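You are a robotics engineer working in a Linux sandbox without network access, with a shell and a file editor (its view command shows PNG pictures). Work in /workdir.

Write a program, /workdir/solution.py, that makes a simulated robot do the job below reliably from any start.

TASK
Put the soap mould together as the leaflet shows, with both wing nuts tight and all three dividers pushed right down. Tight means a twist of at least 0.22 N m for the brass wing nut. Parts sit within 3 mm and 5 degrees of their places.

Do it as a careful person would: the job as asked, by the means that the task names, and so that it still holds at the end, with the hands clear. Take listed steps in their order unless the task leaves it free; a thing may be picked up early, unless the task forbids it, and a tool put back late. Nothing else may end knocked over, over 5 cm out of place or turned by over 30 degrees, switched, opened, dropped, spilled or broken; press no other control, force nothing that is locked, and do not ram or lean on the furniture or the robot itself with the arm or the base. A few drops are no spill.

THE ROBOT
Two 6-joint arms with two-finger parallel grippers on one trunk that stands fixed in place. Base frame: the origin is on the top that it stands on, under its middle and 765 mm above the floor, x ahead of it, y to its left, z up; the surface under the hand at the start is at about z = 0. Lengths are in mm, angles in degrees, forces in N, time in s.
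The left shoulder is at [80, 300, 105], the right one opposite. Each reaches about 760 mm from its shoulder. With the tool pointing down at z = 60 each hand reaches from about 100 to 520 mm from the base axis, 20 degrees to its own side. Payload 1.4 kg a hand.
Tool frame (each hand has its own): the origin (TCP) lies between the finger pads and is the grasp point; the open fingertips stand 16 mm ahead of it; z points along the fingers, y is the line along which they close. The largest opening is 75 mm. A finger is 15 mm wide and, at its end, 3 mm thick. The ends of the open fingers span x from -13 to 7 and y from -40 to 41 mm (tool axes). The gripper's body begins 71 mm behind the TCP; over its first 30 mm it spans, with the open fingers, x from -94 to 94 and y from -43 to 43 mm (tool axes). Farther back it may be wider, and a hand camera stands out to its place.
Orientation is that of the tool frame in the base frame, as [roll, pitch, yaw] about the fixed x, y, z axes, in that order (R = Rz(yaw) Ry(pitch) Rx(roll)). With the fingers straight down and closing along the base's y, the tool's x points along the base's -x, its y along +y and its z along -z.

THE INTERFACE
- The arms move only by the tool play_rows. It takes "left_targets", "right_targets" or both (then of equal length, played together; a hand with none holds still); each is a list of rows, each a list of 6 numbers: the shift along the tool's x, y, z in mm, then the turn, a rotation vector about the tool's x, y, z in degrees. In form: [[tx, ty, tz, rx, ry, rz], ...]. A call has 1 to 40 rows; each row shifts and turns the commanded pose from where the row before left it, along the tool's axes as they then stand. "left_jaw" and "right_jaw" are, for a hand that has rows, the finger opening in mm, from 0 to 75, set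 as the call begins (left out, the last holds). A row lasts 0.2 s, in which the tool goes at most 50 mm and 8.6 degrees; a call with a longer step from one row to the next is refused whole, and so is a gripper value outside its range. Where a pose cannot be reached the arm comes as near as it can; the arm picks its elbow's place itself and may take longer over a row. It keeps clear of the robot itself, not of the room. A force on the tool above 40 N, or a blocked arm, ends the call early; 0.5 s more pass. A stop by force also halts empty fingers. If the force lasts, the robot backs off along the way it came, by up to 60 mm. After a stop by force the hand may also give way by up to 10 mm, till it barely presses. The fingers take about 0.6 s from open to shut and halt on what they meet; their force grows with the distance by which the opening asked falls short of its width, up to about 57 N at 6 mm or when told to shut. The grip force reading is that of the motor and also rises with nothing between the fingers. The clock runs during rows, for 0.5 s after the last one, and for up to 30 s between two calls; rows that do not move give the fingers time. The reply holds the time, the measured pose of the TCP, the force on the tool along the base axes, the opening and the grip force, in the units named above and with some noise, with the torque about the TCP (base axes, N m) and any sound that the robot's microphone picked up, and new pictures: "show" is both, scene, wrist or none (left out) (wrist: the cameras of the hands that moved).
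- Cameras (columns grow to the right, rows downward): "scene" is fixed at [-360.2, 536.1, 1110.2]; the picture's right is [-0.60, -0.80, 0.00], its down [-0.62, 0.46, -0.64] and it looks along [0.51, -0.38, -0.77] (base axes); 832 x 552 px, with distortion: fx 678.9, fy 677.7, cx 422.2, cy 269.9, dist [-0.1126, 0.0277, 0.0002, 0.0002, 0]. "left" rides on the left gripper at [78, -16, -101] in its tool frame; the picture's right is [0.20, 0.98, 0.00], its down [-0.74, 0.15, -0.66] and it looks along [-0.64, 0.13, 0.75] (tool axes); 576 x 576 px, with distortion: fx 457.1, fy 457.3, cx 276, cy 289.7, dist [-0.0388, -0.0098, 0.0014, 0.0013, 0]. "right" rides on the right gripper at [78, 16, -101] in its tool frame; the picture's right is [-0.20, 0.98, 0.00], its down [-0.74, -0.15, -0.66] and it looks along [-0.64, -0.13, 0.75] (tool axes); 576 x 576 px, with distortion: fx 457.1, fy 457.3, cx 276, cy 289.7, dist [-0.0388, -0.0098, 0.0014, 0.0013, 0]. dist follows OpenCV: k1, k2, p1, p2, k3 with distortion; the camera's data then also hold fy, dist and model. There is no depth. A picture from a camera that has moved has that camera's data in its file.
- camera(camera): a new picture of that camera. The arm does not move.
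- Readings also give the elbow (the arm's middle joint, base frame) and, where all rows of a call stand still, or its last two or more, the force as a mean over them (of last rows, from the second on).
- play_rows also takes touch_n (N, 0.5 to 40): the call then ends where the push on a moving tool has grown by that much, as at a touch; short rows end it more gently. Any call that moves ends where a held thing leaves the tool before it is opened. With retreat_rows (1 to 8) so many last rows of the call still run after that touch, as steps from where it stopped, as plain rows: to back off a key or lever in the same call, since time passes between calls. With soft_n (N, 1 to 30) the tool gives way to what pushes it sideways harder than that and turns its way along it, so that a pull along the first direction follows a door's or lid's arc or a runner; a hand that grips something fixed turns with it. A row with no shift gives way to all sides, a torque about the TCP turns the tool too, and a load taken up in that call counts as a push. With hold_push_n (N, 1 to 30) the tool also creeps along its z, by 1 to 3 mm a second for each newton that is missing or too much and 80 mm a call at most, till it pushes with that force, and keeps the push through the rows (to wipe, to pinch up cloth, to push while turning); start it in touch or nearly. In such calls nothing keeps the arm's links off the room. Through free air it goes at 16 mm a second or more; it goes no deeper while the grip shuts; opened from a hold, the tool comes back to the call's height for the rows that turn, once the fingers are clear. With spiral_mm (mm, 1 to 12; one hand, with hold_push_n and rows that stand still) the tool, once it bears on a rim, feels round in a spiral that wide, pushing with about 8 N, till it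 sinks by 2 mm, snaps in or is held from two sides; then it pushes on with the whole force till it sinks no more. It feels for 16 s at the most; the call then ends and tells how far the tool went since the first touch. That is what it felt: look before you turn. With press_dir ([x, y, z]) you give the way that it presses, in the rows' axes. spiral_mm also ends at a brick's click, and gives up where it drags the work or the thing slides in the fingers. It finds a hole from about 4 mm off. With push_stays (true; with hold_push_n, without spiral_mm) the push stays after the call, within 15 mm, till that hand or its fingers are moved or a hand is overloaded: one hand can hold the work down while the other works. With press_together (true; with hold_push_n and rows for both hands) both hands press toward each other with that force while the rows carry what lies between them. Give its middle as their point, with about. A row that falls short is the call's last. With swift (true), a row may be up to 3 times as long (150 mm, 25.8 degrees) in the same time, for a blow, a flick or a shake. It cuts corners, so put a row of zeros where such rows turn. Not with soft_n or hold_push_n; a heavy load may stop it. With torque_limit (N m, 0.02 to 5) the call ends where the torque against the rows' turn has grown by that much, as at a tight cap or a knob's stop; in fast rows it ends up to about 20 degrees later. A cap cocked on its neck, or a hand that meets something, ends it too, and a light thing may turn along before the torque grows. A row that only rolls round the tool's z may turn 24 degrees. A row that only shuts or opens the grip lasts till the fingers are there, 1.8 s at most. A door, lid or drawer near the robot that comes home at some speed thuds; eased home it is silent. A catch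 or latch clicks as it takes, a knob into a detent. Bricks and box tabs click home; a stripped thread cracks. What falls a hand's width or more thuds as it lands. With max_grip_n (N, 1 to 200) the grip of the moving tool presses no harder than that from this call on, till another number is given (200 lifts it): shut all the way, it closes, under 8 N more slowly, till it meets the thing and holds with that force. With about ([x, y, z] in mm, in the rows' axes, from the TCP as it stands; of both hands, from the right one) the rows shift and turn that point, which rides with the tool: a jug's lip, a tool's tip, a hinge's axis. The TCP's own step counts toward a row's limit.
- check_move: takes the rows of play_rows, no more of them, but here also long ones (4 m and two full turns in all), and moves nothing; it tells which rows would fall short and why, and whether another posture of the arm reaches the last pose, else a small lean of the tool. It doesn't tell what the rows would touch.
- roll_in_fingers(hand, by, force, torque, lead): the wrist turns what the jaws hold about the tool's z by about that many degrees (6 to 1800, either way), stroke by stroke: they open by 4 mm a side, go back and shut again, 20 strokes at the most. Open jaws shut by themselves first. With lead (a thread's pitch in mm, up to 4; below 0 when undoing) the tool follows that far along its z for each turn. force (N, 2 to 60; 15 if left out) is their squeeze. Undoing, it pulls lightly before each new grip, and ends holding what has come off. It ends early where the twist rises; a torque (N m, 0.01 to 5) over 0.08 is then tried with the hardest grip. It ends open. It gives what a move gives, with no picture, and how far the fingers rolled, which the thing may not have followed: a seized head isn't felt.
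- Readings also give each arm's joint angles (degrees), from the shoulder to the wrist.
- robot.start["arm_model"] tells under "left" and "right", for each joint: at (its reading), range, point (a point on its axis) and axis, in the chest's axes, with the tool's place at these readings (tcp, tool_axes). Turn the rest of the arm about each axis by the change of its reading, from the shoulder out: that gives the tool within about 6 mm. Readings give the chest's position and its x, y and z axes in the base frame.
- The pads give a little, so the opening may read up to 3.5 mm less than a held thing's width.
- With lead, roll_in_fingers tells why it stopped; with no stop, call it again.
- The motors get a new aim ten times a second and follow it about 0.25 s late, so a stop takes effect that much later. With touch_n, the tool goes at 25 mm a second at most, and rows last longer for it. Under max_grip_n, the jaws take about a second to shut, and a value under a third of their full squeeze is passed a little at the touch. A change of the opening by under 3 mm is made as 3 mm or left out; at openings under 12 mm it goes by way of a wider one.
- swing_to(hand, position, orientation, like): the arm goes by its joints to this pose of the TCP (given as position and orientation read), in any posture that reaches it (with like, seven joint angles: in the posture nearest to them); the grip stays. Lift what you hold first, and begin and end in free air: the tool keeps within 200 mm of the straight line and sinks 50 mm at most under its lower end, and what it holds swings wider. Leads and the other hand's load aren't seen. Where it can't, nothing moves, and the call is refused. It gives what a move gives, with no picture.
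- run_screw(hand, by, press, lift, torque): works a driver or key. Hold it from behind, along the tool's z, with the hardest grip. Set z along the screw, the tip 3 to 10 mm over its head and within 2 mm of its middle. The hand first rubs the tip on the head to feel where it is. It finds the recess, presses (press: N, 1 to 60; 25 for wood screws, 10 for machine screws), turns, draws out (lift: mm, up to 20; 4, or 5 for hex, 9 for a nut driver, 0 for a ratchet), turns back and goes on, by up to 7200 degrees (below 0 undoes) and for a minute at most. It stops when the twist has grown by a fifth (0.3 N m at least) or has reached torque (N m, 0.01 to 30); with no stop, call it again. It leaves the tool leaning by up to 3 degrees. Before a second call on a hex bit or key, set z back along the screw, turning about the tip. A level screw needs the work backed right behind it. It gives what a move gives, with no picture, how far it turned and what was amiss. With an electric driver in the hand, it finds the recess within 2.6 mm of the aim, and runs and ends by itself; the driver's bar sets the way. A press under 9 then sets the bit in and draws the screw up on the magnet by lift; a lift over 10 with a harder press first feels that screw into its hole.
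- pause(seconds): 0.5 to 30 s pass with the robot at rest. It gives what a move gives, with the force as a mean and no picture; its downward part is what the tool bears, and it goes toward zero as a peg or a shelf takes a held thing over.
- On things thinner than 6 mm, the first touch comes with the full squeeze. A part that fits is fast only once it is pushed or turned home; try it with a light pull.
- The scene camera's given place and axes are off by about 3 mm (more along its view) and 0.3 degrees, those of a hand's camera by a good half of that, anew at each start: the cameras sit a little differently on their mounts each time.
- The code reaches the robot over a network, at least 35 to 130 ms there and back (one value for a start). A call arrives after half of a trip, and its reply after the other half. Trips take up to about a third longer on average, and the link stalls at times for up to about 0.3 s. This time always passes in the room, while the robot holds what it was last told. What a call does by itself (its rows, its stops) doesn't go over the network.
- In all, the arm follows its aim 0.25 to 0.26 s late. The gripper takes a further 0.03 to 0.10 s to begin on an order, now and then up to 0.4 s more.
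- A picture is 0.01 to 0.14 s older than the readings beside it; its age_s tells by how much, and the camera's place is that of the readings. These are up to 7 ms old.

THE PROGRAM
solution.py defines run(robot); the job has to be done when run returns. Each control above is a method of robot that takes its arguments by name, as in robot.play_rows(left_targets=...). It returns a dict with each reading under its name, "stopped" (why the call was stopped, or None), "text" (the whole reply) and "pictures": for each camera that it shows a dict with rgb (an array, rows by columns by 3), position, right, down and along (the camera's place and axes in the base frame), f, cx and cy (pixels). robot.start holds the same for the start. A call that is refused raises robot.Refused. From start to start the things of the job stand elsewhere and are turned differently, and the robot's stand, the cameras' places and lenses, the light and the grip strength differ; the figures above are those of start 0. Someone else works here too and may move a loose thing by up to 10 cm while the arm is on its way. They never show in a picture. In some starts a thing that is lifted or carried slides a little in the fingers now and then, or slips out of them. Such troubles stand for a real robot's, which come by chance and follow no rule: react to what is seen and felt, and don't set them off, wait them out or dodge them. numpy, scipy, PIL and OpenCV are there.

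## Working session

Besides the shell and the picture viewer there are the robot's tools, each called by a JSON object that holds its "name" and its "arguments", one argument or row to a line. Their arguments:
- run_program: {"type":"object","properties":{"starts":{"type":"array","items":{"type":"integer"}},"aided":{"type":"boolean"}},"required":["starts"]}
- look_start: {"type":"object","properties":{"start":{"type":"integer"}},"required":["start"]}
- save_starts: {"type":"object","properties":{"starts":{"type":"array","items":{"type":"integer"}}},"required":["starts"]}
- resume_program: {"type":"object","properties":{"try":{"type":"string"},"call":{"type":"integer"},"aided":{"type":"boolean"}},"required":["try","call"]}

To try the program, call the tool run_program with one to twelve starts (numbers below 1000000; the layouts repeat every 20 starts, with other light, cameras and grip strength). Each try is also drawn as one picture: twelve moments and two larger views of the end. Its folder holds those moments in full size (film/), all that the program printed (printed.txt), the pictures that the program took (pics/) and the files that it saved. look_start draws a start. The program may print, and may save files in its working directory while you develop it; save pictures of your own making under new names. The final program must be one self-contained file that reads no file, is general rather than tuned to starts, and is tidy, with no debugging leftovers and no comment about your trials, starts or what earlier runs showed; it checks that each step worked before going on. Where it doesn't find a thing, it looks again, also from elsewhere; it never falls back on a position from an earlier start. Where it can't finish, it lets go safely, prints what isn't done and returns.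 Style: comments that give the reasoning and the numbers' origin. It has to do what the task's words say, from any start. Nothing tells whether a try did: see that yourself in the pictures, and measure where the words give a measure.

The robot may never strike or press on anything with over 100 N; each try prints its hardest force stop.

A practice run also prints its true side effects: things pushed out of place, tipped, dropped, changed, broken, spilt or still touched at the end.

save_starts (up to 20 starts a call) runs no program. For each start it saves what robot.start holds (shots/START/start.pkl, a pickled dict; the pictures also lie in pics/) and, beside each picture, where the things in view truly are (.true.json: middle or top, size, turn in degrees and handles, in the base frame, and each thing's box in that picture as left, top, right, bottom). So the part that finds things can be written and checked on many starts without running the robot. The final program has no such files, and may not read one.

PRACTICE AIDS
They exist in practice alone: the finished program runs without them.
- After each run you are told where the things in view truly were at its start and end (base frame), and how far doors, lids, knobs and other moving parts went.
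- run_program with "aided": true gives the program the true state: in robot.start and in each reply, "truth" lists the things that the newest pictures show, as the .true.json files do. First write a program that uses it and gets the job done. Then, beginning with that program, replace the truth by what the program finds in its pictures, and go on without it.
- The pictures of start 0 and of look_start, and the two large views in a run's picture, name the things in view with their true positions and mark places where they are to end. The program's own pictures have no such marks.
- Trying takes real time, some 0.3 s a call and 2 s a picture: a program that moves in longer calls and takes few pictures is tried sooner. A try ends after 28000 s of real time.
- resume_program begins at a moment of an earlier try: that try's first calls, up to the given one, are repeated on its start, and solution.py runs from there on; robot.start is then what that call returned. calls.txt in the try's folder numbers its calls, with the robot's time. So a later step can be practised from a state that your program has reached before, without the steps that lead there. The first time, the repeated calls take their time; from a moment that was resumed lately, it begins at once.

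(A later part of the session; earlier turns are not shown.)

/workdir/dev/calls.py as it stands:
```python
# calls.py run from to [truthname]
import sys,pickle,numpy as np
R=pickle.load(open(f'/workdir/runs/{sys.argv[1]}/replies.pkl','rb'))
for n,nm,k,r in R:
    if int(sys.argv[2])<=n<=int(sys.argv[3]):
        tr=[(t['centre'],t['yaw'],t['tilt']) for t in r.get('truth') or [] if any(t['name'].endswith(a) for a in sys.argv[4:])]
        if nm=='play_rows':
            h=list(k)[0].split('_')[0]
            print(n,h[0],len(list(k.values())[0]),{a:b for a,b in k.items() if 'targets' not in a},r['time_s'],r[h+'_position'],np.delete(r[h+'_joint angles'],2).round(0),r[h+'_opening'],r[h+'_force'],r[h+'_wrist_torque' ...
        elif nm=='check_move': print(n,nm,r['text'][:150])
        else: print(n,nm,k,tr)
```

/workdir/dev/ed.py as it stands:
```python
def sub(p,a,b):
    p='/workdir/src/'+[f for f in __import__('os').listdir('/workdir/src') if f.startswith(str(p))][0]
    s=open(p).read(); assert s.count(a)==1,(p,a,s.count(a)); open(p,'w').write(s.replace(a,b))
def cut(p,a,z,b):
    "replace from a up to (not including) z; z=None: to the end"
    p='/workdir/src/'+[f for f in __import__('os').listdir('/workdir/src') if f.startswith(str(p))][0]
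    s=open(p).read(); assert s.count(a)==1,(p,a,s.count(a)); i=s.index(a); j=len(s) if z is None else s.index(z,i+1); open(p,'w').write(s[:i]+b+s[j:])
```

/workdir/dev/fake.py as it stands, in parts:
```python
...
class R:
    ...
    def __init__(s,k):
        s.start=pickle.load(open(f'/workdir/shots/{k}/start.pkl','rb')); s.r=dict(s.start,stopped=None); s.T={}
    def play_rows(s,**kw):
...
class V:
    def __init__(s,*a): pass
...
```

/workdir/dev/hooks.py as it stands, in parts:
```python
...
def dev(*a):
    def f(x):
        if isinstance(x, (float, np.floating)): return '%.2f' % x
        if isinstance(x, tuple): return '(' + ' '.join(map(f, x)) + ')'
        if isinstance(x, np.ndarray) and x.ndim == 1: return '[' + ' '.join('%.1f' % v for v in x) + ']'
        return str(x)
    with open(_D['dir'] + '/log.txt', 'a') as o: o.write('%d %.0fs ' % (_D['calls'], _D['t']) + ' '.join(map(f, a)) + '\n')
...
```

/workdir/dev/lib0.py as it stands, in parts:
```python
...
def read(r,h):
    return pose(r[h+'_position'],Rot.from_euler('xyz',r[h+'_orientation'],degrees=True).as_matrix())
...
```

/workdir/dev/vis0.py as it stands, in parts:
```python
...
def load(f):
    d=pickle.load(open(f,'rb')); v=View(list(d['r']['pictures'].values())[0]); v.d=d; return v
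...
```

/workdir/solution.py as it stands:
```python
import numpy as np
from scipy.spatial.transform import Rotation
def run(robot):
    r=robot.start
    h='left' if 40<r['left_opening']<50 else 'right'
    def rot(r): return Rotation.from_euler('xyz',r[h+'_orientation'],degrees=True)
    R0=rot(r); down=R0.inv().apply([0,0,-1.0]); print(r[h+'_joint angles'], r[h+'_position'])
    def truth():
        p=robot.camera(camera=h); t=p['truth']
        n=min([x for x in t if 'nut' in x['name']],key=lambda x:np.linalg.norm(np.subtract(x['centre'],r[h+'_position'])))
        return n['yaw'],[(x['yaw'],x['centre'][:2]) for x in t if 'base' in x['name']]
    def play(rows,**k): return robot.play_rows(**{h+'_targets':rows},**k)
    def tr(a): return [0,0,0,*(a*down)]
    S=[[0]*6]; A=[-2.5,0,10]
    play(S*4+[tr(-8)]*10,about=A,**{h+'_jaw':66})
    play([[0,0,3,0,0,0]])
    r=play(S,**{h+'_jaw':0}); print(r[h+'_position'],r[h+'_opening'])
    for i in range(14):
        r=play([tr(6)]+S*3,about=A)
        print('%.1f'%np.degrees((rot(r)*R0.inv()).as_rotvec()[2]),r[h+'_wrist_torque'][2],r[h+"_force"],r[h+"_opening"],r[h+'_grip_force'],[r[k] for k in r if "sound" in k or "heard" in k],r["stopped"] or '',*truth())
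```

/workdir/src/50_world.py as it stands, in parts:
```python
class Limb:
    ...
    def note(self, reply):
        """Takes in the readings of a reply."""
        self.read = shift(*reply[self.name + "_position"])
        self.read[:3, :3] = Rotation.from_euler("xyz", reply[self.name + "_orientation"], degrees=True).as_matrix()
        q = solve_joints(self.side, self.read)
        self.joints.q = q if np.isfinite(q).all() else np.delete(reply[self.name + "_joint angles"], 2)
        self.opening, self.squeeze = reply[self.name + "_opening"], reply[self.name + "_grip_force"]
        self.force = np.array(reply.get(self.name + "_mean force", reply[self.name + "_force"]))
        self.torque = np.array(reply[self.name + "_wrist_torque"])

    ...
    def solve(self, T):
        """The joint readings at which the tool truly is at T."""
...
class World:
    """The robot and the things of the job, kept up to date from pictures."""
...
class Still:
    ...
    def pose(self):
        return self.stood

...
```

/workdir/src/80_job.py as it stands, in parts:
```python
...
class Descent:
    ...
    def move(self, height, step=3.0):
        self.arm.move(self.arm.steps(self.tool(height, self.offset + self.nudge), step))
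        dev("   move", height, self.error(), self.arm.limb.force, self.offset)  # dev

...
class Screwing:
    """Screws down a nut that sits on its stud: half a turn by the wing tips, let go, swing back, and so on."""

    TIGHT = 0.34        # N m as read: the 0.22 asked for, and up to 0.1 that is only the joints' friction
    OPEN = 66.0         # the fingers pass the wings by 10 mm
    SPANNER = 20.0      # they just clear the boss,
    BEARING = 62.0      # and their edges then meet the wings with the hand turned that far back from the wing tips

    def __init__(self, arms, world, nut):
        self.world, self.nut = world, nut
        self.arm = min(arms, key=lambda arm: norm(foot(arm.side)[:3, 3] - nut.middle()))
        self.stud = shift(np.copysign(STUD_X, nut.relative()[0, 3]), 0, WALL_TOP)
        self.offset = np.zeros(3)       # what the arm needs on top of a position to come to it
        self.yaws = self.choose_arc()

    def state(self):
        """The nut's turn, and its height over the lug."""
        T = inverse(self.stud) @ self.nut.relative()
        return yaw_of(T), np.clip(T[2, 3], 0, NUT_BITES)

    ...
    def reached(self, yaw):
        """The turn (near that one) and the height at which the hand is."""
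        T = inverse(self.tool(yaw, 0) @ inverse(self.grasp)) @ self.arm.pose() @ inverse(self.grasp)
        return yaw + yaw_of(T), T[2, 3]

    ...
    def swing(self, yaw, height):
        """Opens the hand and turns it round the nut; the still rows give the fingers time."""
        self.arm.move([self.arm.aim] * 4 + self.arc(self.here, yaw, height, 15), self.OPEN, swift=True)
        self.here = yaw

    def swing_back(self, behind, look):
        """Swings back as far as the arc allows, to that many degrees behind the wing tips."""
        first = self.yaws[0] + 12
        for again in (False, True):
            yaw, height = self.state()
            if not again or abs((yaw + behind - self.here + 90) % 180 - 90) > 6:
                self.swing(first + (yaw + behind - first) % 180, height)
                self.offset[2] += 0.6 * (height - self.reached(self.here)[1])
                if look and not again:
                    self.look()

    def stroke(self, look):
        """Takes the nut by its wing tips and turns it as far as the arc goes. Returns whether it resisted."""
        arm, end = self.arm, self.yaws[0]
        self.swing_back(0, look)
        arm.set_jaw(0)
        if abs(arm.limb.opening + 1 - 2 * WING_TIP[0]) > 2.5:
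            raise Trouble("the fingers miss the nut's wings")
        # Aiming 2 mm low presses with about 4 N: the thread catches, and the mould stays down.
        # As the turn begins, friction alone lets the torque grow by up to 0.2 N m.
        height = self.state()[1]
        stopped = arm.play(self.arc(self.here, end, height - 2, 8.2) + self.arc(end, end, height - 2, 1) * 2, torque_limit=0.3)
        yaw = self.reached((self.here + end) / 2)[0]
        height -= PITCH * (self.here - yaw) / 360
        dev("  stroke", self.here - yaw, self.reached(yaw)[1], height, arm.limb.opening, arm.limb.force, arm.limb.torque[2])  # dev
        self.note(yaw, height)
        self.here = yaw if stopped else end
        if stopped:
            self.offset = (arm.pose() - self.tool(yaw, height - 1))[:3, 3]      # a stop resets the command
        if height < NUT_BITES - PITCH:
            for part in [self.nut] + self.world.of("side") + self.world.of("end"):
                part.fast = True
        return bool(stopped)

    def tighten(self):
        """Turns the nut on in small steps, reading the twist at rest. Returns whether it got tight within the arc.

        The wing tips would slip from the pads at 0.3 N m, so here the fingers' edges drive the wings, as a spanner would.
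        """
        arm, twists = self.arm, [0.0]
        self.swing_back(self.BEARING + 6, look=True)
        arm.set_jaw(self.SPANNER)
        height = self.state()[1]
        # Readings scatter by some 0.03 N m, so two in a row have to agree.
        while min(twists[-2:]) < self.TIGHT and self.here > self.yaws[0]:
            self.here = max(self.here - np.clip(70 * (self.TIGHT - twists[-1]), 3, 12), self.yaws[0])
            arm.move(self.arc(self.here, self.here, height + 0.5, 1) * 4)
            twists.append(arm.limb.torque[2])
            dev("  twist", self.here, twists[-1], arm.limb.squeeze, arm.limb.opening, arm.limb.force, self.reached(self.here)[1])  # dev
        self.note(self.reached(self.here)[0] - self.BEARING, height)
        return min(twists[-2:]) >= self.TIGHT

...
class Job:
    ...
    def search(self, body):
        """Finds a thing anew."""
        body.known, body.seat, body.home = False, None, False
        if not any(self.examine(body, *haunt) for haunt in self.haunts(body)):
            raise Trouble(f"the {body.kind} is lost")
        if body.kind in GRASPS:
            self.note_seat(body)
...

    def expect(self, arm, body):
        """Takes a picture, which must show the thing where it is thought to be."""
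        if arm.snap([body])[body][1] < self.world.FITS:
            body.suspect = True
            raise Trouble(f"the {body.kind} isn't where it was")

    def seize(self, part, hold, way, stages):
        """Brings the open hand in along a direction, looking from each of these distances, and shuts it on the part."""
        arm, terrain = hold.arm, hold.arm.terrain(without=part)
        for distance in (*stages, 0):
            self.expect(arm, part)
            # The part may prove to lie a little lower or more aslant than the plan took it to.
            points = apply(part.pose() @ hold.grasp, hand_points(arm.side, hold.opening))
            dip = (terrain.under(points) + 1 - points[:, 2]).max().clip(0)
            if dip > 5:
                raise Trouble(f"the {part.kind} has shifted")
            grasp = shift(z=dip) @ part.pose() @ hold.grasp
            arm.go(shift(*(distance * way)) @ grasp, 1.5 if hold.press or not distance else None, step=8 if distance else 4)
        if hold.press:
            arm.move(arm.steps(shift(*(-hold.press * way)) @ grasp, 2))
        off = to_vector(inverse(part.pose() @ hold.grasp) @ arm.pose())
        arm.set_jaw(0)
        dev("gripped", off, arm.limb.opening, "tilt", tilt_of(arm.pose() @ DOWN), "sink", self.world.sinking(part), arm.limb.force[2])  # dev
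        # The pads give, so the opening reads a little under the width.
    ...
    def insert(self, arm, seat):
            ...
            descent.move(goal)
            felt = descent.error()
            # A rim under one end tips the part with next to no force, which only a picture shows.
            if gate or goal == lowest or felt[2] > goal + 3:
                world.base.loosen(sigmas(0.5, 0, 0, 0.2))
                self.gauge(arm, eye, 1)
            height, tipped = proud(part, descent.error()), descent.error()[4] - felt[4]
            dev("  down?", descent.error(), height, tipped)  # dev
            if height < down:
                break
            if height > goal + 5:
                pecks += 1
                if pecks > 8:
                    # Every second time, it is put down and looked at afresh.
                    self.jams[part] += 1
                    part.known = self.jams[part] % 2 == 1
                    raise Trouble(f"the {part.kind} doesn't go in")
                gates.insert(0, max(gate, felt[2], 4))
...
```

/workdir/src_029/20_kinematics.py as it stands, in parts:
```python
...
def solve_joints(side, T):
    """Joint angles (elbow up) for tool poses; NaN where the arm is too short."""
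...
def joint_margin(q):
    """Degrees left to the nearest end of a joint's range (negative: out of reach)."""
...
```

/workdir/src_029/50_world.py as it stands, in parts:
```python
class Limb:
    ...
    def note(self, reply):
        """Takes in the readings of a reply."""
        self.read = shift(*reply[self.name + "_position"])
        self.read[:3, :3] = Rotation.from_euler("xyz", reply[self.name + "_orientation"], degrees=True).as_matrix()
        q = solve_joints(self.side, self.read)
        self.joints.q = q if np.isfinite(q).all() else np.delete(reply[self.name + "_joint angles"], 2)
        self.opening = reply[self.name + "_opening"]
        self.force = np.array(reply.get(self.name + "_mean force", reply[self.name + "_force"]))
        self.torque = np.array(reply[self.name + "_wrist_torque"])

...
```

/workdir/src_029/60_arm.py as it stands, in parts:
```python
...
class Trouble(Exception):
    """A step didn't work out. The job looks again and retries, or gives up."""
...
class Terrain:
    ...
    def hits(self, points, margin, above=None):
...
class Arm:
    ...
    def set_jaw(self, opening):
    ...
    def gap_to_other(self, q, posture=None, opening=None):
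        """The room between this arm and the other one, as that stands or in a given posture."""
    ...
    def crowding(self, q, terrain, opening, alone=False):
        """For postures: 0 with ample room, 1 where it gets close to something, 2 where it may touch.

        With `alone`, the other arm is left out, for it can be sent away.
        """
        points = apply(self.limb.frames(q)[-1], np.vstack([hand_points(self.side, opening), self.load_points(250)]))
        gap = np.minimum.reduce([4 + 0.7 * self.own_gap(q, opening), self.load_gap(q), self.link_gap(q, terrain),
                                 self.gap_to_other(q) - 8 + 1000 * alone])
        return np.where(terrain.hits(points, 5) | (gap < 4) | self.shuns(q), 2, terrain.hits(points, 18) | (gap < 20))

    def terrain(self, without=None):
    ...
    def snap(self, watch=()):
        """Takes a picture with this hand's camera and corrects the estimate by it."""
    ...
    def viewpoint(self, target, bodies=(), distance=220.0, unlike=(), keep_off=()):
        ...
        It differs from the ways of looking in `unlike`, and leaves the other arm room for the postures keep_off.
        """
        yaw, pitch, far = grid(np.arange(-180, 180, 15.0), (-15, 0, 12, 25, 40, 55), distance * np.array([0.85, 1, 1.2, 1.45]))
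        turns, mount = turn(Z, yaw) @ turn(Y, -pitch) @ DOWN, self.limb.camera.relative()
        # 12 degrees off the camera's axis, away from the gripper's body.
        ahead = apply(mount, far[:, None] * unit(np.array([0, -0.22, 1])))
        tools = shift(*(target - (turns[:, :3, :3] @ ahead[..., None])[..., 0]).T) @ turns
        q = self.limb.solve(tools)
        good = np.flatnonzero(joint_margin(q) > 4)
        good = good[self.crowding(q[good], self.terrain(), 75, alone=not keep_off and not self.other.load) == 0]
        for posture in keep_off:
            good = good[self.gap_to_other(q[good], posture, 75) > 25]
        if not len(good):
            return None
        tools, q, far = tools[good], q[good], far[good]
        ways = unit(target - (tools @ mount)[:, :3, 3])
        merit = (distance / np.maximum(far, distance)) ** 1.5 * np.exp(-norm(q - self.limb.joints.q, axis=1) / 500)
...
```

```bash
cd /workdir; cat > /tmp/e.py <<'E'
exec(open('dev/ed.py').read())
sub(50,'''        self.opening, self.squeeze = reply[self.name + "_opening"], reply[self.name + "_grip_force"]
''','''        self.opening = reply[self.name + "_opening"]
''')
cut(80,"    SPANNER = 20.0","\n    def __init__(self, arms, world, nut)","")
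cut(80,"    def swing_back(self, behind, look):","                if look and not again:",'''    def swing_back(self, look, behind=0.0, below=0.0):
        """Swings back as far as the arc allows: to the wing tips, or that many degrees behind and mm below them."""
        first = self.yaws[0] + 12
        for again in (False, True):
            yaw, height = np.add(self.state(), (behind, -below))
            if not again or abs((yaw - self.here + 90) % 180 - 90) > 6:
                self.swing(first + (yaw - first) % 180, height)
                self.offset[2] += 0.6 * (height - self.reached(self.here)[1])
''')
sub(80,"self.swing_back(0, look)","self.swing_back(look)")
cut(80,"        The wing tips would slip from the pads","        return min(twists[-2:])",'''        The wing tips would slip from the pads at 0.3 N m. So now the fingers take the boss, with the wings between them.
        """
        arm, twists, behind = self.arm, [0.0], 80
        self.swing_back(True, behind, 3)
        arm.set_jaw(0)
        height = self.state()[1]
        # Readings scatter by some 0.03 N m, so two in a row have to agree. The twist grows by 0.1 N m in 15 degrees.
        while min(twists[-2:]) < self.TIGHT and self.here > self.yaws[0]:
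            self.here = max(self.here - np.clip(75 * (self.TIGHT - twists[-1]), 4, 12), self.yaws[0])
            arm.move(self.arc(self.here, self.here, height - 5, 1) * 4)
            twists.append(arm.limb.torque[2])
            dev("  twist", self.here, twists[-1], arm.limb.opening, arm.limb.force, self.reached(self.here)[1])  # dev
        self.note(self.reached(self.here)[0] - behind, height)
''')
E
python3 /tmp/e.py; awk '$1>=376 && $1<=388' runs/034_start24/log.txt | cut -c1-200 | grep -v CHECK; python3 dev/calls.py 034_start24 378 388 2>&1 | cut -c1-250; echo; awk '$1>=208 && $1<=221' runs/034_start21/log.txt | cut -c1-260 | grep -v CHECK;  awk '$1>=520 && $1<=570' runs/034_start21/log.txt | cut -c1-160 | grep -v CHECK | head -50
```

```text
376 530s     see right 0.8/0.17 ri:43/0.76 sh:26/0.73
376 530s   find? nut [184.7 -313.3 20.0] [188.1 -296.8 14.3] 115.98 1 [16.9 16.8 16.4 16.0 10.3]
379 535s   no way to a viewpoint left [78.3 42.7 67.0 23.0 80.8 -9.1]
379 535s   no way to a viewpoint left [81.5 42.2 67.8 22.2 92.6 4.9]
379 535s   no way to a viewpoint left [84.5 44.9 62.7 27.2 104.2 19.1]
380 535s   find? nut [184.7 -313.3 20.0] [188.0 -297.1 14.1] 114.11 1 [4.6 4.5 4.1 4.1 3.6]
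384 546s STOPPED stopped in row 33 (left hand): the arm was blocked (arm near the other arm); the commanded pose is now the measured one
384 546s TROUBLE the left arm was stopped: stopped in row 33 (left hand): the arm was blocked (arm near the other arm); the commanded pose is now the measured one
378 check_move every row is in reach
379 r 9 {} 534.6 [379.8, -327.9, 233.4] [-5.  2. 78. 75. 90.  0.] 74.9 [-4.1, -0.4, -3.5] -0.06  []
380 camera {'camera': 'scene'} []
381 check_move left hand would fall short: row 40 (row 40: the arm would meet the other arm; short by 9.0 mm and 0.0 degrees; no clear posture reaches the last pose 
382 check_move every row is in reach
383 check_move left hand would fall short: row 40 (row 40: the arm would meet the other arm; short by 10.0 mm and 0.0 degrees; no clear posture reaches the last pose
384 l 34 {'left_jaw': 75.0} 546.4 [188.5, -220.7, 177.7] [ 75.  40.  43.  60.  84. -10.] 74.9 [2.1, -5.9, 2.5] 0.04 stopped in row 33 (left hand): the arm was blocked (arm near the other []
385 check_move every row is in reach
386 check_move every row is in reach
387 l 28 {} 553.0 [382.8, 328.4, 233.7] [-5.  2. 78. 75. 90. -0.] 74.9 [3.4, 0.8, 3.5] -0.06  []
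388 check_move every row is in reach

209 241s     see left 1.2/0.24 ba:31/0.45 le:91/0.63 si:19/0.60 si:23/0.63 *en:76/0.72 lo:32/0.80
210 241s     see right 0.2/0.02 ba:25/0.51 le:62/0.69 si:20/0.76 si:22/0.77 *en:72/0.70 lo:52/0.68
210 241s seated end [-0.0 1.1 0.5 0.1 0.3 0.1] 0
210 241s carry nut right 7.31 True [0.0 11.6 23.4 101.5 -101.5 41.0] [316.6 -66.5 83.0 0.1 0.1 69.6]
213 248s     see right 0.6/0.51 ba:47/0.59 ri:151/0.54 si:19/0.64 si:12/0.88 en:29/0.55 sh:16/0.88 sh:17/0.84 *nu:64/0.77 nu:8/0.13
215 250s     see right 0.8/0.47 ba:47/0.57 ri:142/0.53 si:9/0.78 en:20/0.66 *nu:64/0.76 nu:18/0.31
216 252s TROUBLE the right arm fell short
217 253s carry nut left 14.30 True [0.0 12.1 22.6 98.9 -98.9 44.0] [316.9 -66.2 83.0 -0.0 0.2 -30.3]
220 265s TROUBLE the left arm finds no free way
220 265s carry nut right 19.45 False [0.0 12.1 18.6 82.3 82.3 -59.8] [270.0 -190.0 11.3 19.2 7.0 39.6]
520 853s     see left 0.9/0.31 ba:25/0.88 ri:53/0.70 si:19/0.73 si:30/0.87 en:57/0.71 *lo:24/0.80
525 859s     see right 1.5/0.10 ba:43/0.58 le:96/0.76 si:14/0.64 si:45/0.78 en:54/0.61 en:51/0.73 *lo:51/0.74 nu:19/0.45 nu:35/0.60
525 859s hover [-2.8 -1.1 69.6 0.1 0.8 0.0] in hand [11.4 -0.2 63.3 0.2 -165.7 -0.3]
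526 860s    move 62.00 [-1.4 0.2 62.0 -0.1 0.6 0.2] [-0.1 -0.2 1.6] [0.0 0.0 0.0 0.0 0.0 0.0]
527 861s    move 58.50 [0.0 0.1 58.1 -0.2 0.3 -0.1] [1.1 -1.9 0.8] [1.1 -0.1 0.0 0.1 -0.5 -0.2]
528 862s    move 55.50 [-0.1 -0.5 53.8 -0.3 -0.0 0.0] [4.2 -3.0 1.9] [1.1 -0.2 0.0 0.2 -0.6 -0.1]
529 864s    move 47.00 [-0.8 -0.1 45.4 -0.3 -0.0 0.1] [4.1 -3.7 2.0] [1.2 0.1 0.0 0.4 -0.6 -0.1]
530 864s     see right 0.3/0.07 ba:44/0.64 le:96/0.77 si:10/0.65 si:45/0.81 en:48/0.57 en:49/0.76 *lo:55/0.71 nu:18/0.44 nu:36/0.63
530 864s   down? [-0.8 -0.4 45.2 -0.3 0.2 0.2] 45.49 0.22
531 866s    move 31.16 [0.4 -0.5 29.6 0.1 -0.2 -0.1] [2.9 -2.7 1.4] [1.2 0.1 0.0 0.4 -0.6 -0.1]
531 866s   down? [0.4 -0.5 29.6 0.1 -0.2 -0.1] 29.89 0.00
532 868s    move 15.58 [1.2 -0.3 15.3 0.2 -0.4 -0.1] [0.6 -1.6 1.5] [1.2 0.1 0.0 0.4 -0.6 -0.1]
532 868s   down? [1.2 -0.3 15.3 0.2 -0.4 -0.1] 15.95 0.00
533 869s    move 7.50 [0.6 -0.1 12.4 0.5 -0.5 -0.1] [2.3 -1.4 14.2] [1.2 0.1 0.0 0.4 -0.6 -0.1]
534 869s     see right 0.2/0.03 ba:44/0.64 le:96/0.77 si:12/0.64 si:44/0.82 en:42/0.58 en:50/0.76 *lo:47/0.68 nu:18/0.43 nu:36/0.64
534 869s   down? [0.7 -0.2 13.6 0.5 -0.7 -0.1] 14.71 -0.17
535 871s MOVED brass wing nut [319.0, 178.0, 87.0] -128.00 -> [317.0, 180.0, 90.0] -128.00 0
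535 871s    move 22.39 [-0.6 -2.5 17.2 -0.7 -0.1 -0.1] [-5.2 4.1 -12.8] [0.6 0.0 0.0 0.2 -0.3 -0.0]
536 873s    move 12.89 [-1.9 -3.1 14.3 -0.5 -0.1 0.0] [3.1 -3.3 6.3] [0.6 0.0 0.0 0.2 -0.3 -0.0]
537 874s    move 7.50 [-2.2 -2.8 13.3 -0.5 -0.1 0.1] [0.8 -1.2 15.8] [1.4 1.4 0.0 0.4 -0.3 -0.0]
538 874s     see right 0.1/0.06 ba:44/0.66 le:91/0.76 si:12/0.57 si:44/0.80 en:43/0.56 en:48/0.77 *lo:46/0.65 nu:20/0.37 nu:36/0.62
538 874s   down? [0.4 -0.8 13.9 -0.5 -0.5 -0.0] 14.74 -0.43
539 876s MOVED soap mould end [316.0, 171.0, 48.0] 90.00 -> [315.0, 173.0, 52.0] 90.00 2
539 876s MOVED soap mould side [367.0, 58.0, 46.0] -90.00 -> [365.0, 61.0, 48.0] -90.00 1
539 876s MOVED brass wing nut [316.0, 181.0, 87.0] -128.00 -> [315.0, 182.0, 91.0] -128.00 1
539 876s    move 23.30 [-1.2 -2.1 18.5 -1.1 0.3 -0.0] [-4.6 3.8 -13.8] [0.7 0.7 0.0 0.2 -0.1 -0.0]
540 878s MOVED soap mould end [315.0, 173.0, 52.0] 90.00 -> [314.0, 173.0, 48.0] 90.00 3
540 878s MOVED brass wing nut [315.0, 182.0, 91.0] -128.00 -> [314.0, 184.0, 87.0] -128.00 0
540 878s    move 13.80 [-2.4 -3.5 14.9 -1.0 0.4 -0.1] [3.9 -3.2 4.2] [0.7 0.7 0.0 0.2 -0.1 -0.0]
541 879s    move 7.50 [-2.8 -3.2 13.5 -0.6 0.5 0.1] [0.7 0.5 16.0] [2.1 2.7 0.0 0.7 -0.3 0.0]
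542 879s     see right 0.1/0.03 ba:45/0.66 le:88/0.75 si:12/0.58 si:44/0.79 en:43/0.55 en:48/0.75 *lo:47/0.70 nu:21/0.41 nu:36/0.62
542 879s   down? [0.7 -1.3 13.8 -0.6 -0.6 -0.1] 14.77 -1.07
543 882s MOVED brass wing nut [314.0, 184.0, 87.0] -128.00 -> [315.0, 184.0, 91.0] -128.00 0
543 882s    move 23.50 [-0.0 -0.9 18.4 -0.7 0.4 -0.3] [-4.8 4.3 -14.4] [1.1 1.4 0.0 0.3 -0.2 0.0]
544 884s MOVED brass wing nut [315.0, 184.0, 91.0] -128.00 -> [314.0, 185.0, 87.0] -128.00 0
544 884s    move 14.00 [-1.7 -1.5 15.2 -0.4 0.5 -0.2] [-0.8 0.9 3.8] [1.1 1.4 0.0 0.3 -0.2 0.0]
545 885s    move 7.50 [-2.2 -0.7 13.6 0.1 0.3 -0.1] [0.3 -2.2 17.3] [1.8 2.2 0.0 0.5 -0.4 0.1]
546 885s     see right 0.1/0.01 ba:46/0.63 le:85/0.74 si:12/0.61 si:44/0.80 en:45/0.61 en:46/0.73 *lo:46/0.70 nu:21/0.43 nu:35/0.66
546 885s   down? [0.5 -0.7 13.6 0.0 -0.5 -0.0] 14.50 -0.82
547 887s MOVED brass wing nut [314.0, 185.0, 87.0] -128.00 -> [314.0, 186.0, 91.0] -128.00 1
547 887s    move 23.61 [-0.6 -1.3 18.0 -1.0 0.1 0.1] [-5.9 4.9 -13.6] [0.9 1.1 0.0 0.3 -0.2 0.1]
548 889s MOVED brass wing nut [314.0, 186.0, 91.0] -128.00 -> [313.0, 187.0, 87.0] -128.00 0
548 889s    move 14.11 [-1.9 -2.4 14.7 -0.9 0.2 -0.0] [3.1 -2.5 5.0] [0.9 1.1 0.0 0.3 -0.2 0.1]
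549 890s    move 7.50 [-2.4 -1.8 13.4 -0.1 0.1 0.2] [1.1 -0.4 16.7] [1.4 2.7 0.0 0.7 -0.3 0.1]
550 890s     see right 0.1/0.01 ba:46/0.61 le:82/0.74 si:12/0.56 si:44/0.79 en:46/0.57 en:46/0.75 *lo:46/0.65 nu:21/0.46 nu:36/0.65
550 890s   down? [0.5 -0.7 13.4 -0.2 -0.6 0.1] 14.36 -0.74
551 893s MOVED brass wing nut [313.0, 187.0, 87.0] -128.00 -> [312.0, 188.0, 91.0] -128.00 0
551 893s    move 23.61 [0.2 -2.2 18.2 -0.8 0.0 -0.1] [-3.1 2.9 -11.9] [0.7 1.3 0.0 0.4 -0.1 0.0]
552 894s MOVED brass wing nut [312.0, 188.0, 91.0] -128.00 -> [311.0, 189.0, 87.0] -128.00 0
552 894s    move 14.11 [-0.9 -3.3 14.5 -0.7 0.2 -0.1] [3.4 -3.0 7.1] [0.7 1.3 0.0 0.4 -0.1 0.0]
```

```bash
cd /workdir; grep -n "crowding\|shuns\|refused\|SNUG\|misses" src/*.py | cut -c1-170; python3 dev/calls.py 034_start21 214 221 2>&1 | cut -c1-250
```

```text
src/60_arm.py:90:        self.refused = np.zeros((0, 6))     # postures that it lately didn't get to
src/60_arm.py:120:                self.refused = np.vstack([self.refused, np.nan_to_num(solve_joints(self.side, some[-1]))])
src/60_arm.py:231:    def shuns(self, q):
src/60_arm.py:233:        return (np.abs(q[..., None, :] - np.vstack([self.refused, self.barred])).max(-1) < 7).any(-1)
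src/60_arm.py:240:    def crowding(self, q, terrain, opening, alone=False):
src/60_arm.py:248:        return np.where(terrain.hits(points, 5) | (gap < 4) | self.shuns(q), 2, terrain.hits(points, 18) | (gap < 20))
src/60_arm.py:286:            crowding = self.crowding(path, terrain, opening)
src/60_arm.py:288:            cost = len(path) + 8 * (crowding ** 2).sum()
src/60_arm.py:289:            if cost < best[0] and not (crowding[3:] == 2).any():
src/60_arm.py:325:            self.refused = np.vstack([self.refused, q])
src/60_arm.py:336:            self.refused = self.refused[np.abs(self.refused - self.PARKED).max(1) > 7]
src/60_arm.py:364:        good = good[self.crowding(q[good], self.terrain(), 75, alone=not keep_off and not self.other.load) == 0]
src/70_grasps.py:121:SNUG = 13.0                             # they are a push fit, which begins to hold at about 9 mm
src/70_grasps.py:143:        i, j, q, margin = (a[(margin > 2.5) & ~arm.shuns(q)] for a in (i, j, q, margin))
src/70_grasps.py:256:        margin = np.min([joint_margin(q) - 180 * hold.arm.shuns(q) for q, hold in zip(postures, self.holds)], (0, 2))
src/70_grasps.py:265:                costs[hold.arm.crowding(q[:, 1], terrain, hold.opening, alone=True) > 0] = np.inf
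src/70_grasps.py:267:                costs[hold.arm.crowding(q[:, 0], terrain, hold.opening, alone=True) > 0] = np.inf
src/80_job.py:81:        return np.minimum(joint_margin(q), np.nan_to_num(gaps) / 3) - 20 * self.arm.shuns(q)
src/80_job.py:209:        self.misses = collections.Counter()     # failed grips on each part since it was last moved
src/80_job.py:335:            if aside < 3 and height < (SNUG if divider else 3) and square:
src/80_job.py:381:            self.misses[part] += 1
src/80_job.py:384:        self.misses[part] = self.presses[part] = 0
src/80_job.py:481:        lowest, down = (SNUG - 5.5, SNUG) if part.kind in DIVIDERS else (-6, 2.5)
src/80_job.py:594:        possible = (joint_margin(q) > 8) & (arm.own_gap(q) > 25) & (arm.link_gap(q, terrain) > 10) & ~arm.shuns(q)
src/80_job.py:608:            part.known, self.misses[part] = False, 0
src/80_job.py:650:            hopeless = carry.cost > Plan.PUSH or self.misses[plan.part] > 1
src/80_job.py:693:                    arm.refused = arm.refused[:0]
214 r 4 {} 250.4 [214.7, -178.3, 47.0] [ 53. -51. 160.  32. 117.  42.] 63.2 [-1.0, 1.5, 3.0] -0.09  []
215 camera {'camera': 'right'} []
216 r 4 {} 252.1 [215.0, -178.3, 41.7] [ 53. -51. 161.  30. 117.  41.] 63.2 [-2.3, 1.7, 1.9] -0.08  []
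217 r 3 {} 253.4 [215.1, -177.3, 61.3] [ 53. -52. 157.  35. 117.  41.] 63.2 [0.8, 0.0, -2.6] 0.01  []
218 check_move every row is in reach
219 check_move every row is in reach
220 r 12 {} 265.3 [381.5, -328.4, 233.0] [-5.  2. 78. 75. 90.  0.] 63.2 [-3.6, 0.6, -4.3] -0.06  []
221 check_move every row is in reach
```

```bash
cd /workdir; cat > /tmp/e.py <<'E'
exec(open('dev/ed.py').read())
sub(60,'''        With `alone`, the other arm is left out, for it can be sent away.''','''        With `alone`, the other arm is taken to be parked, for it can be sent away.''')
sub(60,'''self.gap_to_other(q) - 8 + 1000 * alone])
        return np.where(terrain.hits(points, 5) | (gap < 4) | self.shuns(q), 2,''','''self.gap_to_other(q, self.PARKED if alone else None) - 8])
        return np.where(terrain.hits(points, 5) | (gap < 4), 2,''')
sub(60,'''            if cost < best[0] and not (crowding[3:] == 2).any():
''','''            shunned = self.shuns(path)
            if cost < best[0] and not (crowding[3:] == 2).any() and not (shunned[1:] > shunned[:-1]).any():
''')
sub(60,"good = np.flatnonzero(joint_margin(q) > 4)","good = np.flatnonzero((joint_margin(q) > 4) & ~self.shuns(q))")
sub(60,"self.refused = np.vstack([self.refused, np.nan_to_num(solve_joints(self.side, some[-1]))])","self.shun(solve_joints(self.side, some[-1]))")
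sub(60,"            self.refused = np.vstack([self.refused, q])\n","            self.shun(q)\n")
sub(60,'''    def shuns(self, q):
        """Whether postures are like one that the robot would not go to."""''','''    def shun(self, q):
        self.refused = np.vstack([self.refused, np.nan_to_num(q)])

    def shuns(self, q):
        """Whether postures are like one that didn't work out."""''')
sub(60,"# postures that it lately didn't get to","# postures that lately didn't work out")
sub(70,"SNUG = 13.0                             # they are a push fit, which begins to hold at about 9 mm","SNUG = 24.0                             # they are a push fit, which begins to hold somewhere below that height")
cut(80,"    def expect(self, arm, body):","        arm, terrain = hold.arm, hold.arm.terrain",'''    def gainsays(self, arm, body):
        """Takes a picture. Returns whether the thing ought to show in it where it is thought to be, and doesn't."""
        shown, share = arm.snap([body])[body]
        body.suspect = shown > 2 and share < World.FITS
        return body.suspect

    def miss(self, part, hold, why):
        """Gives up a grip. If that happens twice running, the next one will be different."""
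        part.suspect = True
        self.misses[part] += 1
        if self.misses[part] > 1:
            hold.arm.shun(hold.arm.limb.solve(part.pose() @ hold.grasp))
        raise Trouble(f"the {part.kind} {why}")

    def seize(self, part, hold, way, stages):
        """Brings the open hand in along a direction, looking from each of these distances, and shuts it on the part."""
''')
sub(80,'''        for distance in (*stages, 0):
            self.expect(arm, part)
''','''        for distance in (*stages, 0):
            if self.gainsays(arm, part):
                self.miss(part, hold, "isn't where it was")
''')
sub(80,'''raise Trouble(f"the {part.kind} has shifted")''','''self.miss(part, hold, "has shifted")''')
sub(80,'''            self.misses[part] += 1
            part.suspect = True
            raise Trouble(f"the grip on the {part.kind} is {arm.limb.opening} mm wide")
''','''            self.miss(part, hold, f"holds the fingers {arm.limb.opening} mm apart")
''')
sub(80,'''            self.expect(arm, part)
            arm.set_jaw(0)
''','''            if self.gainsays(arm, part):
                return self.search(part)
            arm.set_jaw(0)
''')
sub(80,"self.misses[plan.part] > 1","self.misses[plan.part] > 3")
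sub(80,'''        lowest, down = (SNUG - 5.5, SNUG) if part.kind in DIVIDERS else (-6, 2.5)
''','''        lowest, down, snug = (7, 12.5, SNUG) if part.kind in DIVIDERS else (-6, 2.5, 0)
''')
sub(80,"            if height < down:\n","            if height < down or goal + 3 < height < snug:\n")
E
python3 /tmp/e.py; grep -n "expect" src/*.py; awk '$1>=226 && $1<=236' runs/034_start20/log.txt | cut -c1-200 | grep -v CHECK; OPENBLAS_NUM_THREADS=1 python3 dev/fake.py 3,18 2>&1 | tail
```

```text
src/60_arm.py:127:        """The same where no stop is to be expected."""
226 260s     see right 0.1/0.02 ba:19/0.52 le:60/0.65 si:23/0.65 si:23/0.79 *en:76/0.69 lo:51/0.72
226 260s seated end [-0.2 -0.0 0.6 -0.4 0.1 -0.0] 1
226 260s carry nut left 7.65 True [-0.0 8.5 24.7 98.9 -98.9 44.0] [304.1 -114.5 83.1 0.0 0.1 92.8]
232 273s     see left 1.8/0.19 ri:108/0.61 sh:36/0.84 sh:26/0.73 *nu:60/0.72 nu:61/0.48
232 273s TROUBLE the nut has shifted
232 273s carry nut left 7.66 True [-0.0 8.5 24.7 98.9 -98.9 44.0] [304.1 -114.5 83.1 0.0 0.1 92.8]
235 275s     see left 0.5/0.05 ri:104/0.60 sh:36/0.82 sh:26/0.72 nu:39/0.71 *nu:67/0.72
235 275s TROUBLE the nut has shifted
235 275s carry nut right 25.19 False [-0.0 13.3 20.2 69.3 -69.3 69.3] [219.9 -3.8 166.1 82.8 -47.7 -135.0]
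286 tight 0.02 (np.float64(93.99999999999983), np.float64(0.5347222222222143)) [266.  25.   0.   0.   0.  90.]
400 tight 0.02 (np.float64(14.00000000000014), np.float64(0.11805555555554292)) [266.  25.   0.   0.   0.  90.]
The mould is together.
3 calls 560 open []  Lsi12 Lsi12 Ren30 Ren30 Rnu12 Lnu45 Rnu12 Lnu45 Llo4 Rsh4 Rsh4 23s
287 tight 0.02 (np.float64(103.9999999999998), np.float64(0.5)) [305.  80.   0.   0.   0.  83.]
420 tight 0.02 (np.float64(39.00000000000003), np.float64(0.1354166666666572)) [305.  80.   0.   0.   0.  83.]
The mould is together.
18 calls 629 open []  Lsi12 Lsi12 Ren30 Ren30 Len30 Lnu45 Rnu45 Lnu45 Llo4 Rsh4 Lsh4 Rsh4 28s
```

```bash
cd /workdir; grep -H "slipped\|twisted\|has slid" runs/0[23]*/log.txt | grep TROUBLE | sed 's/runs.//; s/.log.txt:/ /' | cut -c1-90; python3 dev/calls.py 034_start20 132 137 end 2>&1 | cut -c1-290; python3 dev/calls.py 034_start22 125 129 end 2>&1 | cut -c1-290; cat dev/build.py
```

```text
022_start1 334 526s TROUBLE the nut twisted in the fingers
022_start1 550 843s TROUBLE the nut has slid in the fingers
022_start1 683 1035s TROUBLE the nut has slid in the fingers
022_start3 189 241s TROUBLE the end slipped from the fingers
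022_start3 413 638s TROUBLE the nut twisted in the fingers
022_start3 598 923s TROUBLE the nut has slid in the fingers
022_start3 635 987s TROUBLE the nut has slid in the fingers
022_start3 674 1048s TROUBLE the nut has slid in the fingers
022_start3 713 1106s TROUBLE the nut has slid in the fingers
022_start3 751 1168s TROUBLE the nut has slid in the fingers
022_start3 789 1228s TROUBLE the nut has slid in the fingers
022_start3 826 1292s TROUBLE the nut has slid in the fingers
022_start4 364 588s TROUBLE the nut twisted in the fingers
022_start6 235 310s TROUBLE the nut has slid in the fingers
022_start6 294 415s TROUBLE the nut twisted in the fingers
022_start6 328 461s TROUBLE the nut slipped from the fingers
022_start6 382 538s TROUBLE the nut has slid in the fingers
022_start6 500 715s TROUBLE the nut slipped from the fingers
022_start6 525 792s TROUBLE the nut has slid in the fingers
022_start7 392 600s TROUBLE the nut has slid in the fingers
022_start7 425 656s TROUBLE the nut has slid in the fingers
022_start7 461 710s TROUBLE the nut has slid in the fingers
022_start8 359 529s TROUBLE the nut twisted in the fingers
022_start8 477 724s TROUBLE the nut has slid in the fingers
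022_start8 479 727s TROUBLE the nut slipped from the fingers
022_start9 421 632s TROUBLE the nut has slid in the fingers
026_start10 1035 1383s TROUBLE the short has slid in the fingers
026_start18 1386 1767s TROUBLE the long has slid in the fingers
029_start10 414 600s TROUBLE the nut slipped from the fingers
029_start14 353 502s TROUBLE the nut has slid in the fingers
029_start19 133 131s TROUBLE the end slipped from the fingers
029_start19 288 360s TROUBLE the nut slipped from the fingers
029_start19 320 400s TROUBLE the nut slipped from the fingers
029_start19 347 444s TROUBLE the nut has slid in the fingers
034_start20 136 138s TROUBLE the end slipped from the fingers
034_start22 128 141s TROUBLE the end slipped from the fingers
132 check_move every row is in reach
133 check_move every row is in reach
134 check_move every row is in reach
135 check_move every row is in reach
136 r 14 {} 137.6 [374.6, -274.6, 160.4] [-8.  4. 95. 75. 81. 78.] 0.0 [2.3, -1.3, 0.8] 0.01 stopped in row 4 (right hand): the held thing left the tool; the comma [([374.0, -204.0, 36.0], -87.0, 0), ([389.0, -256.0, 43.0], -149.0, 87)]
137 r 1 {'right_jaw': 10.0} 138.6 [374.6, -274.8, 160.3] [-8.  4. 95. 75. 81. 78.] 9.9 [0.0, -0.7, -0.2] -0.04  [([374.0, -204.0, 36.0], -87.0, 0), ([389.0, -256.0, 43.0], -149.0, 87)]
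125 camera {'camera': 'right'} [([373.0, -152.0, 36.0], -87.0, 0), ([378.0, -222.0, 36.0], -87.0, 0)]
126 r 4 {} 138.1 [375.4, -243.0, 62.4] [ 12.  16. 100.  66.  80. -78.] 47.0 [0.5, 0.1, 2.6] 0.0  [([373.0, -152.0, 36.0], -87.0, 0), ([378.0, -222.0, 36.0], -87.0, 0)]
127 r 1 {'right_jaw': 0.0} 139.2 [374.8, -242.6, 62.0] [ 12.  15. 100.  66.  79. -78.] 28.5 [3.9, 1.3, 3.0] 0.0  [([373.0, -152.0, 36.0], -87.0, 0), ([376.0, -222.0, 36.0], -87.0, 0)]
128 r 5 {} 141.2 [375.4, -242.6, 96.6] [ 12.  14.  94.  74.  79. -78.] 0.0 [1.6, 0.1, -0.6] 0.02 stopped in row 5 (right hand): the held thing left the tool; the comma [([373.0, -152.0, 36.0], -87.0, 0), ([376.0, -222.0, 36.0], -86.0, 0)]
129 r 1 {'right_jaw': 10.0} 142.3 [375.4, -242.6, 96.6] [ 12.  14.  94.  74.  79. -78.] 9.9 [0.6, 0.8, 0.2] 0.0  [([373.0, -152.0, 36.0], -87.0, 0), ([376.0, -222.0, 36.0], -86.0, 0)]
# build.py final | dev [state.pkl] [experiment.py]
import sys,glob,base64,re
src=''.join(open(f).read() for f in sorted(glob.glob('/workdir/src/*.py')))
if sys.argv[1]=='final':
    src=''.join(l for l in src.splitlines(True) if not l.rstrip().endswith('# dev'))
else:
    state=[a for a in sys.argv[2:] if a.endswith('.pkl')]
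    src+='\nRESUME = %r\n'%(base64.b64encode(open(state[0],'rb').read()).decode() if state else '')+open('/workdir/dev/hooks.py').read()
    for a in sys.argv[2:]:
        if a.endswith('.py'): src+='\n'+open(a).read()
compile(src,'solution.py','exec')
open('/workdir/solution.py','w').write(src);print(len(src.splitlines()),'lines')
```

```bash
cd /workdir; cat > dev/x40.py <<'E'
# chaos: lets sides and dividers fall once, at a random point of their first carry
_move = Arm.move
_C = {}
def _chaos(self, aims, jaw=None, **o):
    if 'rng' not in _C:
        _C['rng'] = r = np.random.default_rng(int(self.robot.start['pictures']['scene']['rgb'].sum()) + SEED)
        _C['todo'] = [k for k, p in KINDS if r.random() < p]; dev('CHAOS', _C['todo'])
    if self.load and self.load.kind in _C['todo'] and traceback.extract_stack(limit=2)[0].name == 'travel':
        _C['todo'].remove(self.load.kind); k = max(1, int(len(aims) * _C['rng'].uniform(0.05, 0.9)))
        _move(self, aims[:k], jaw, **o)
        self.robot.play_rows(**{self.name + '_targets': [[0] * 6], self.name + '_jaw': self.limb.opening + 8})
        self.robot.play_rows(**{self.name + '_targets': [[0] * 6], self.name + '_jaw': 0})
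        dev('TROUBLE', 'the DROP', self.load.kind, k, len(aims))
        return _move(self, [self.aim])
    return _move(self, aims, jaw, **o)
Arm.move = _chaos
SEED, KINDS = 0, (('side', .45), ('long', .5), ('short', .9))
E
python3 dev/build.py dev dev/x40.py
```

```text
2826 lines
```

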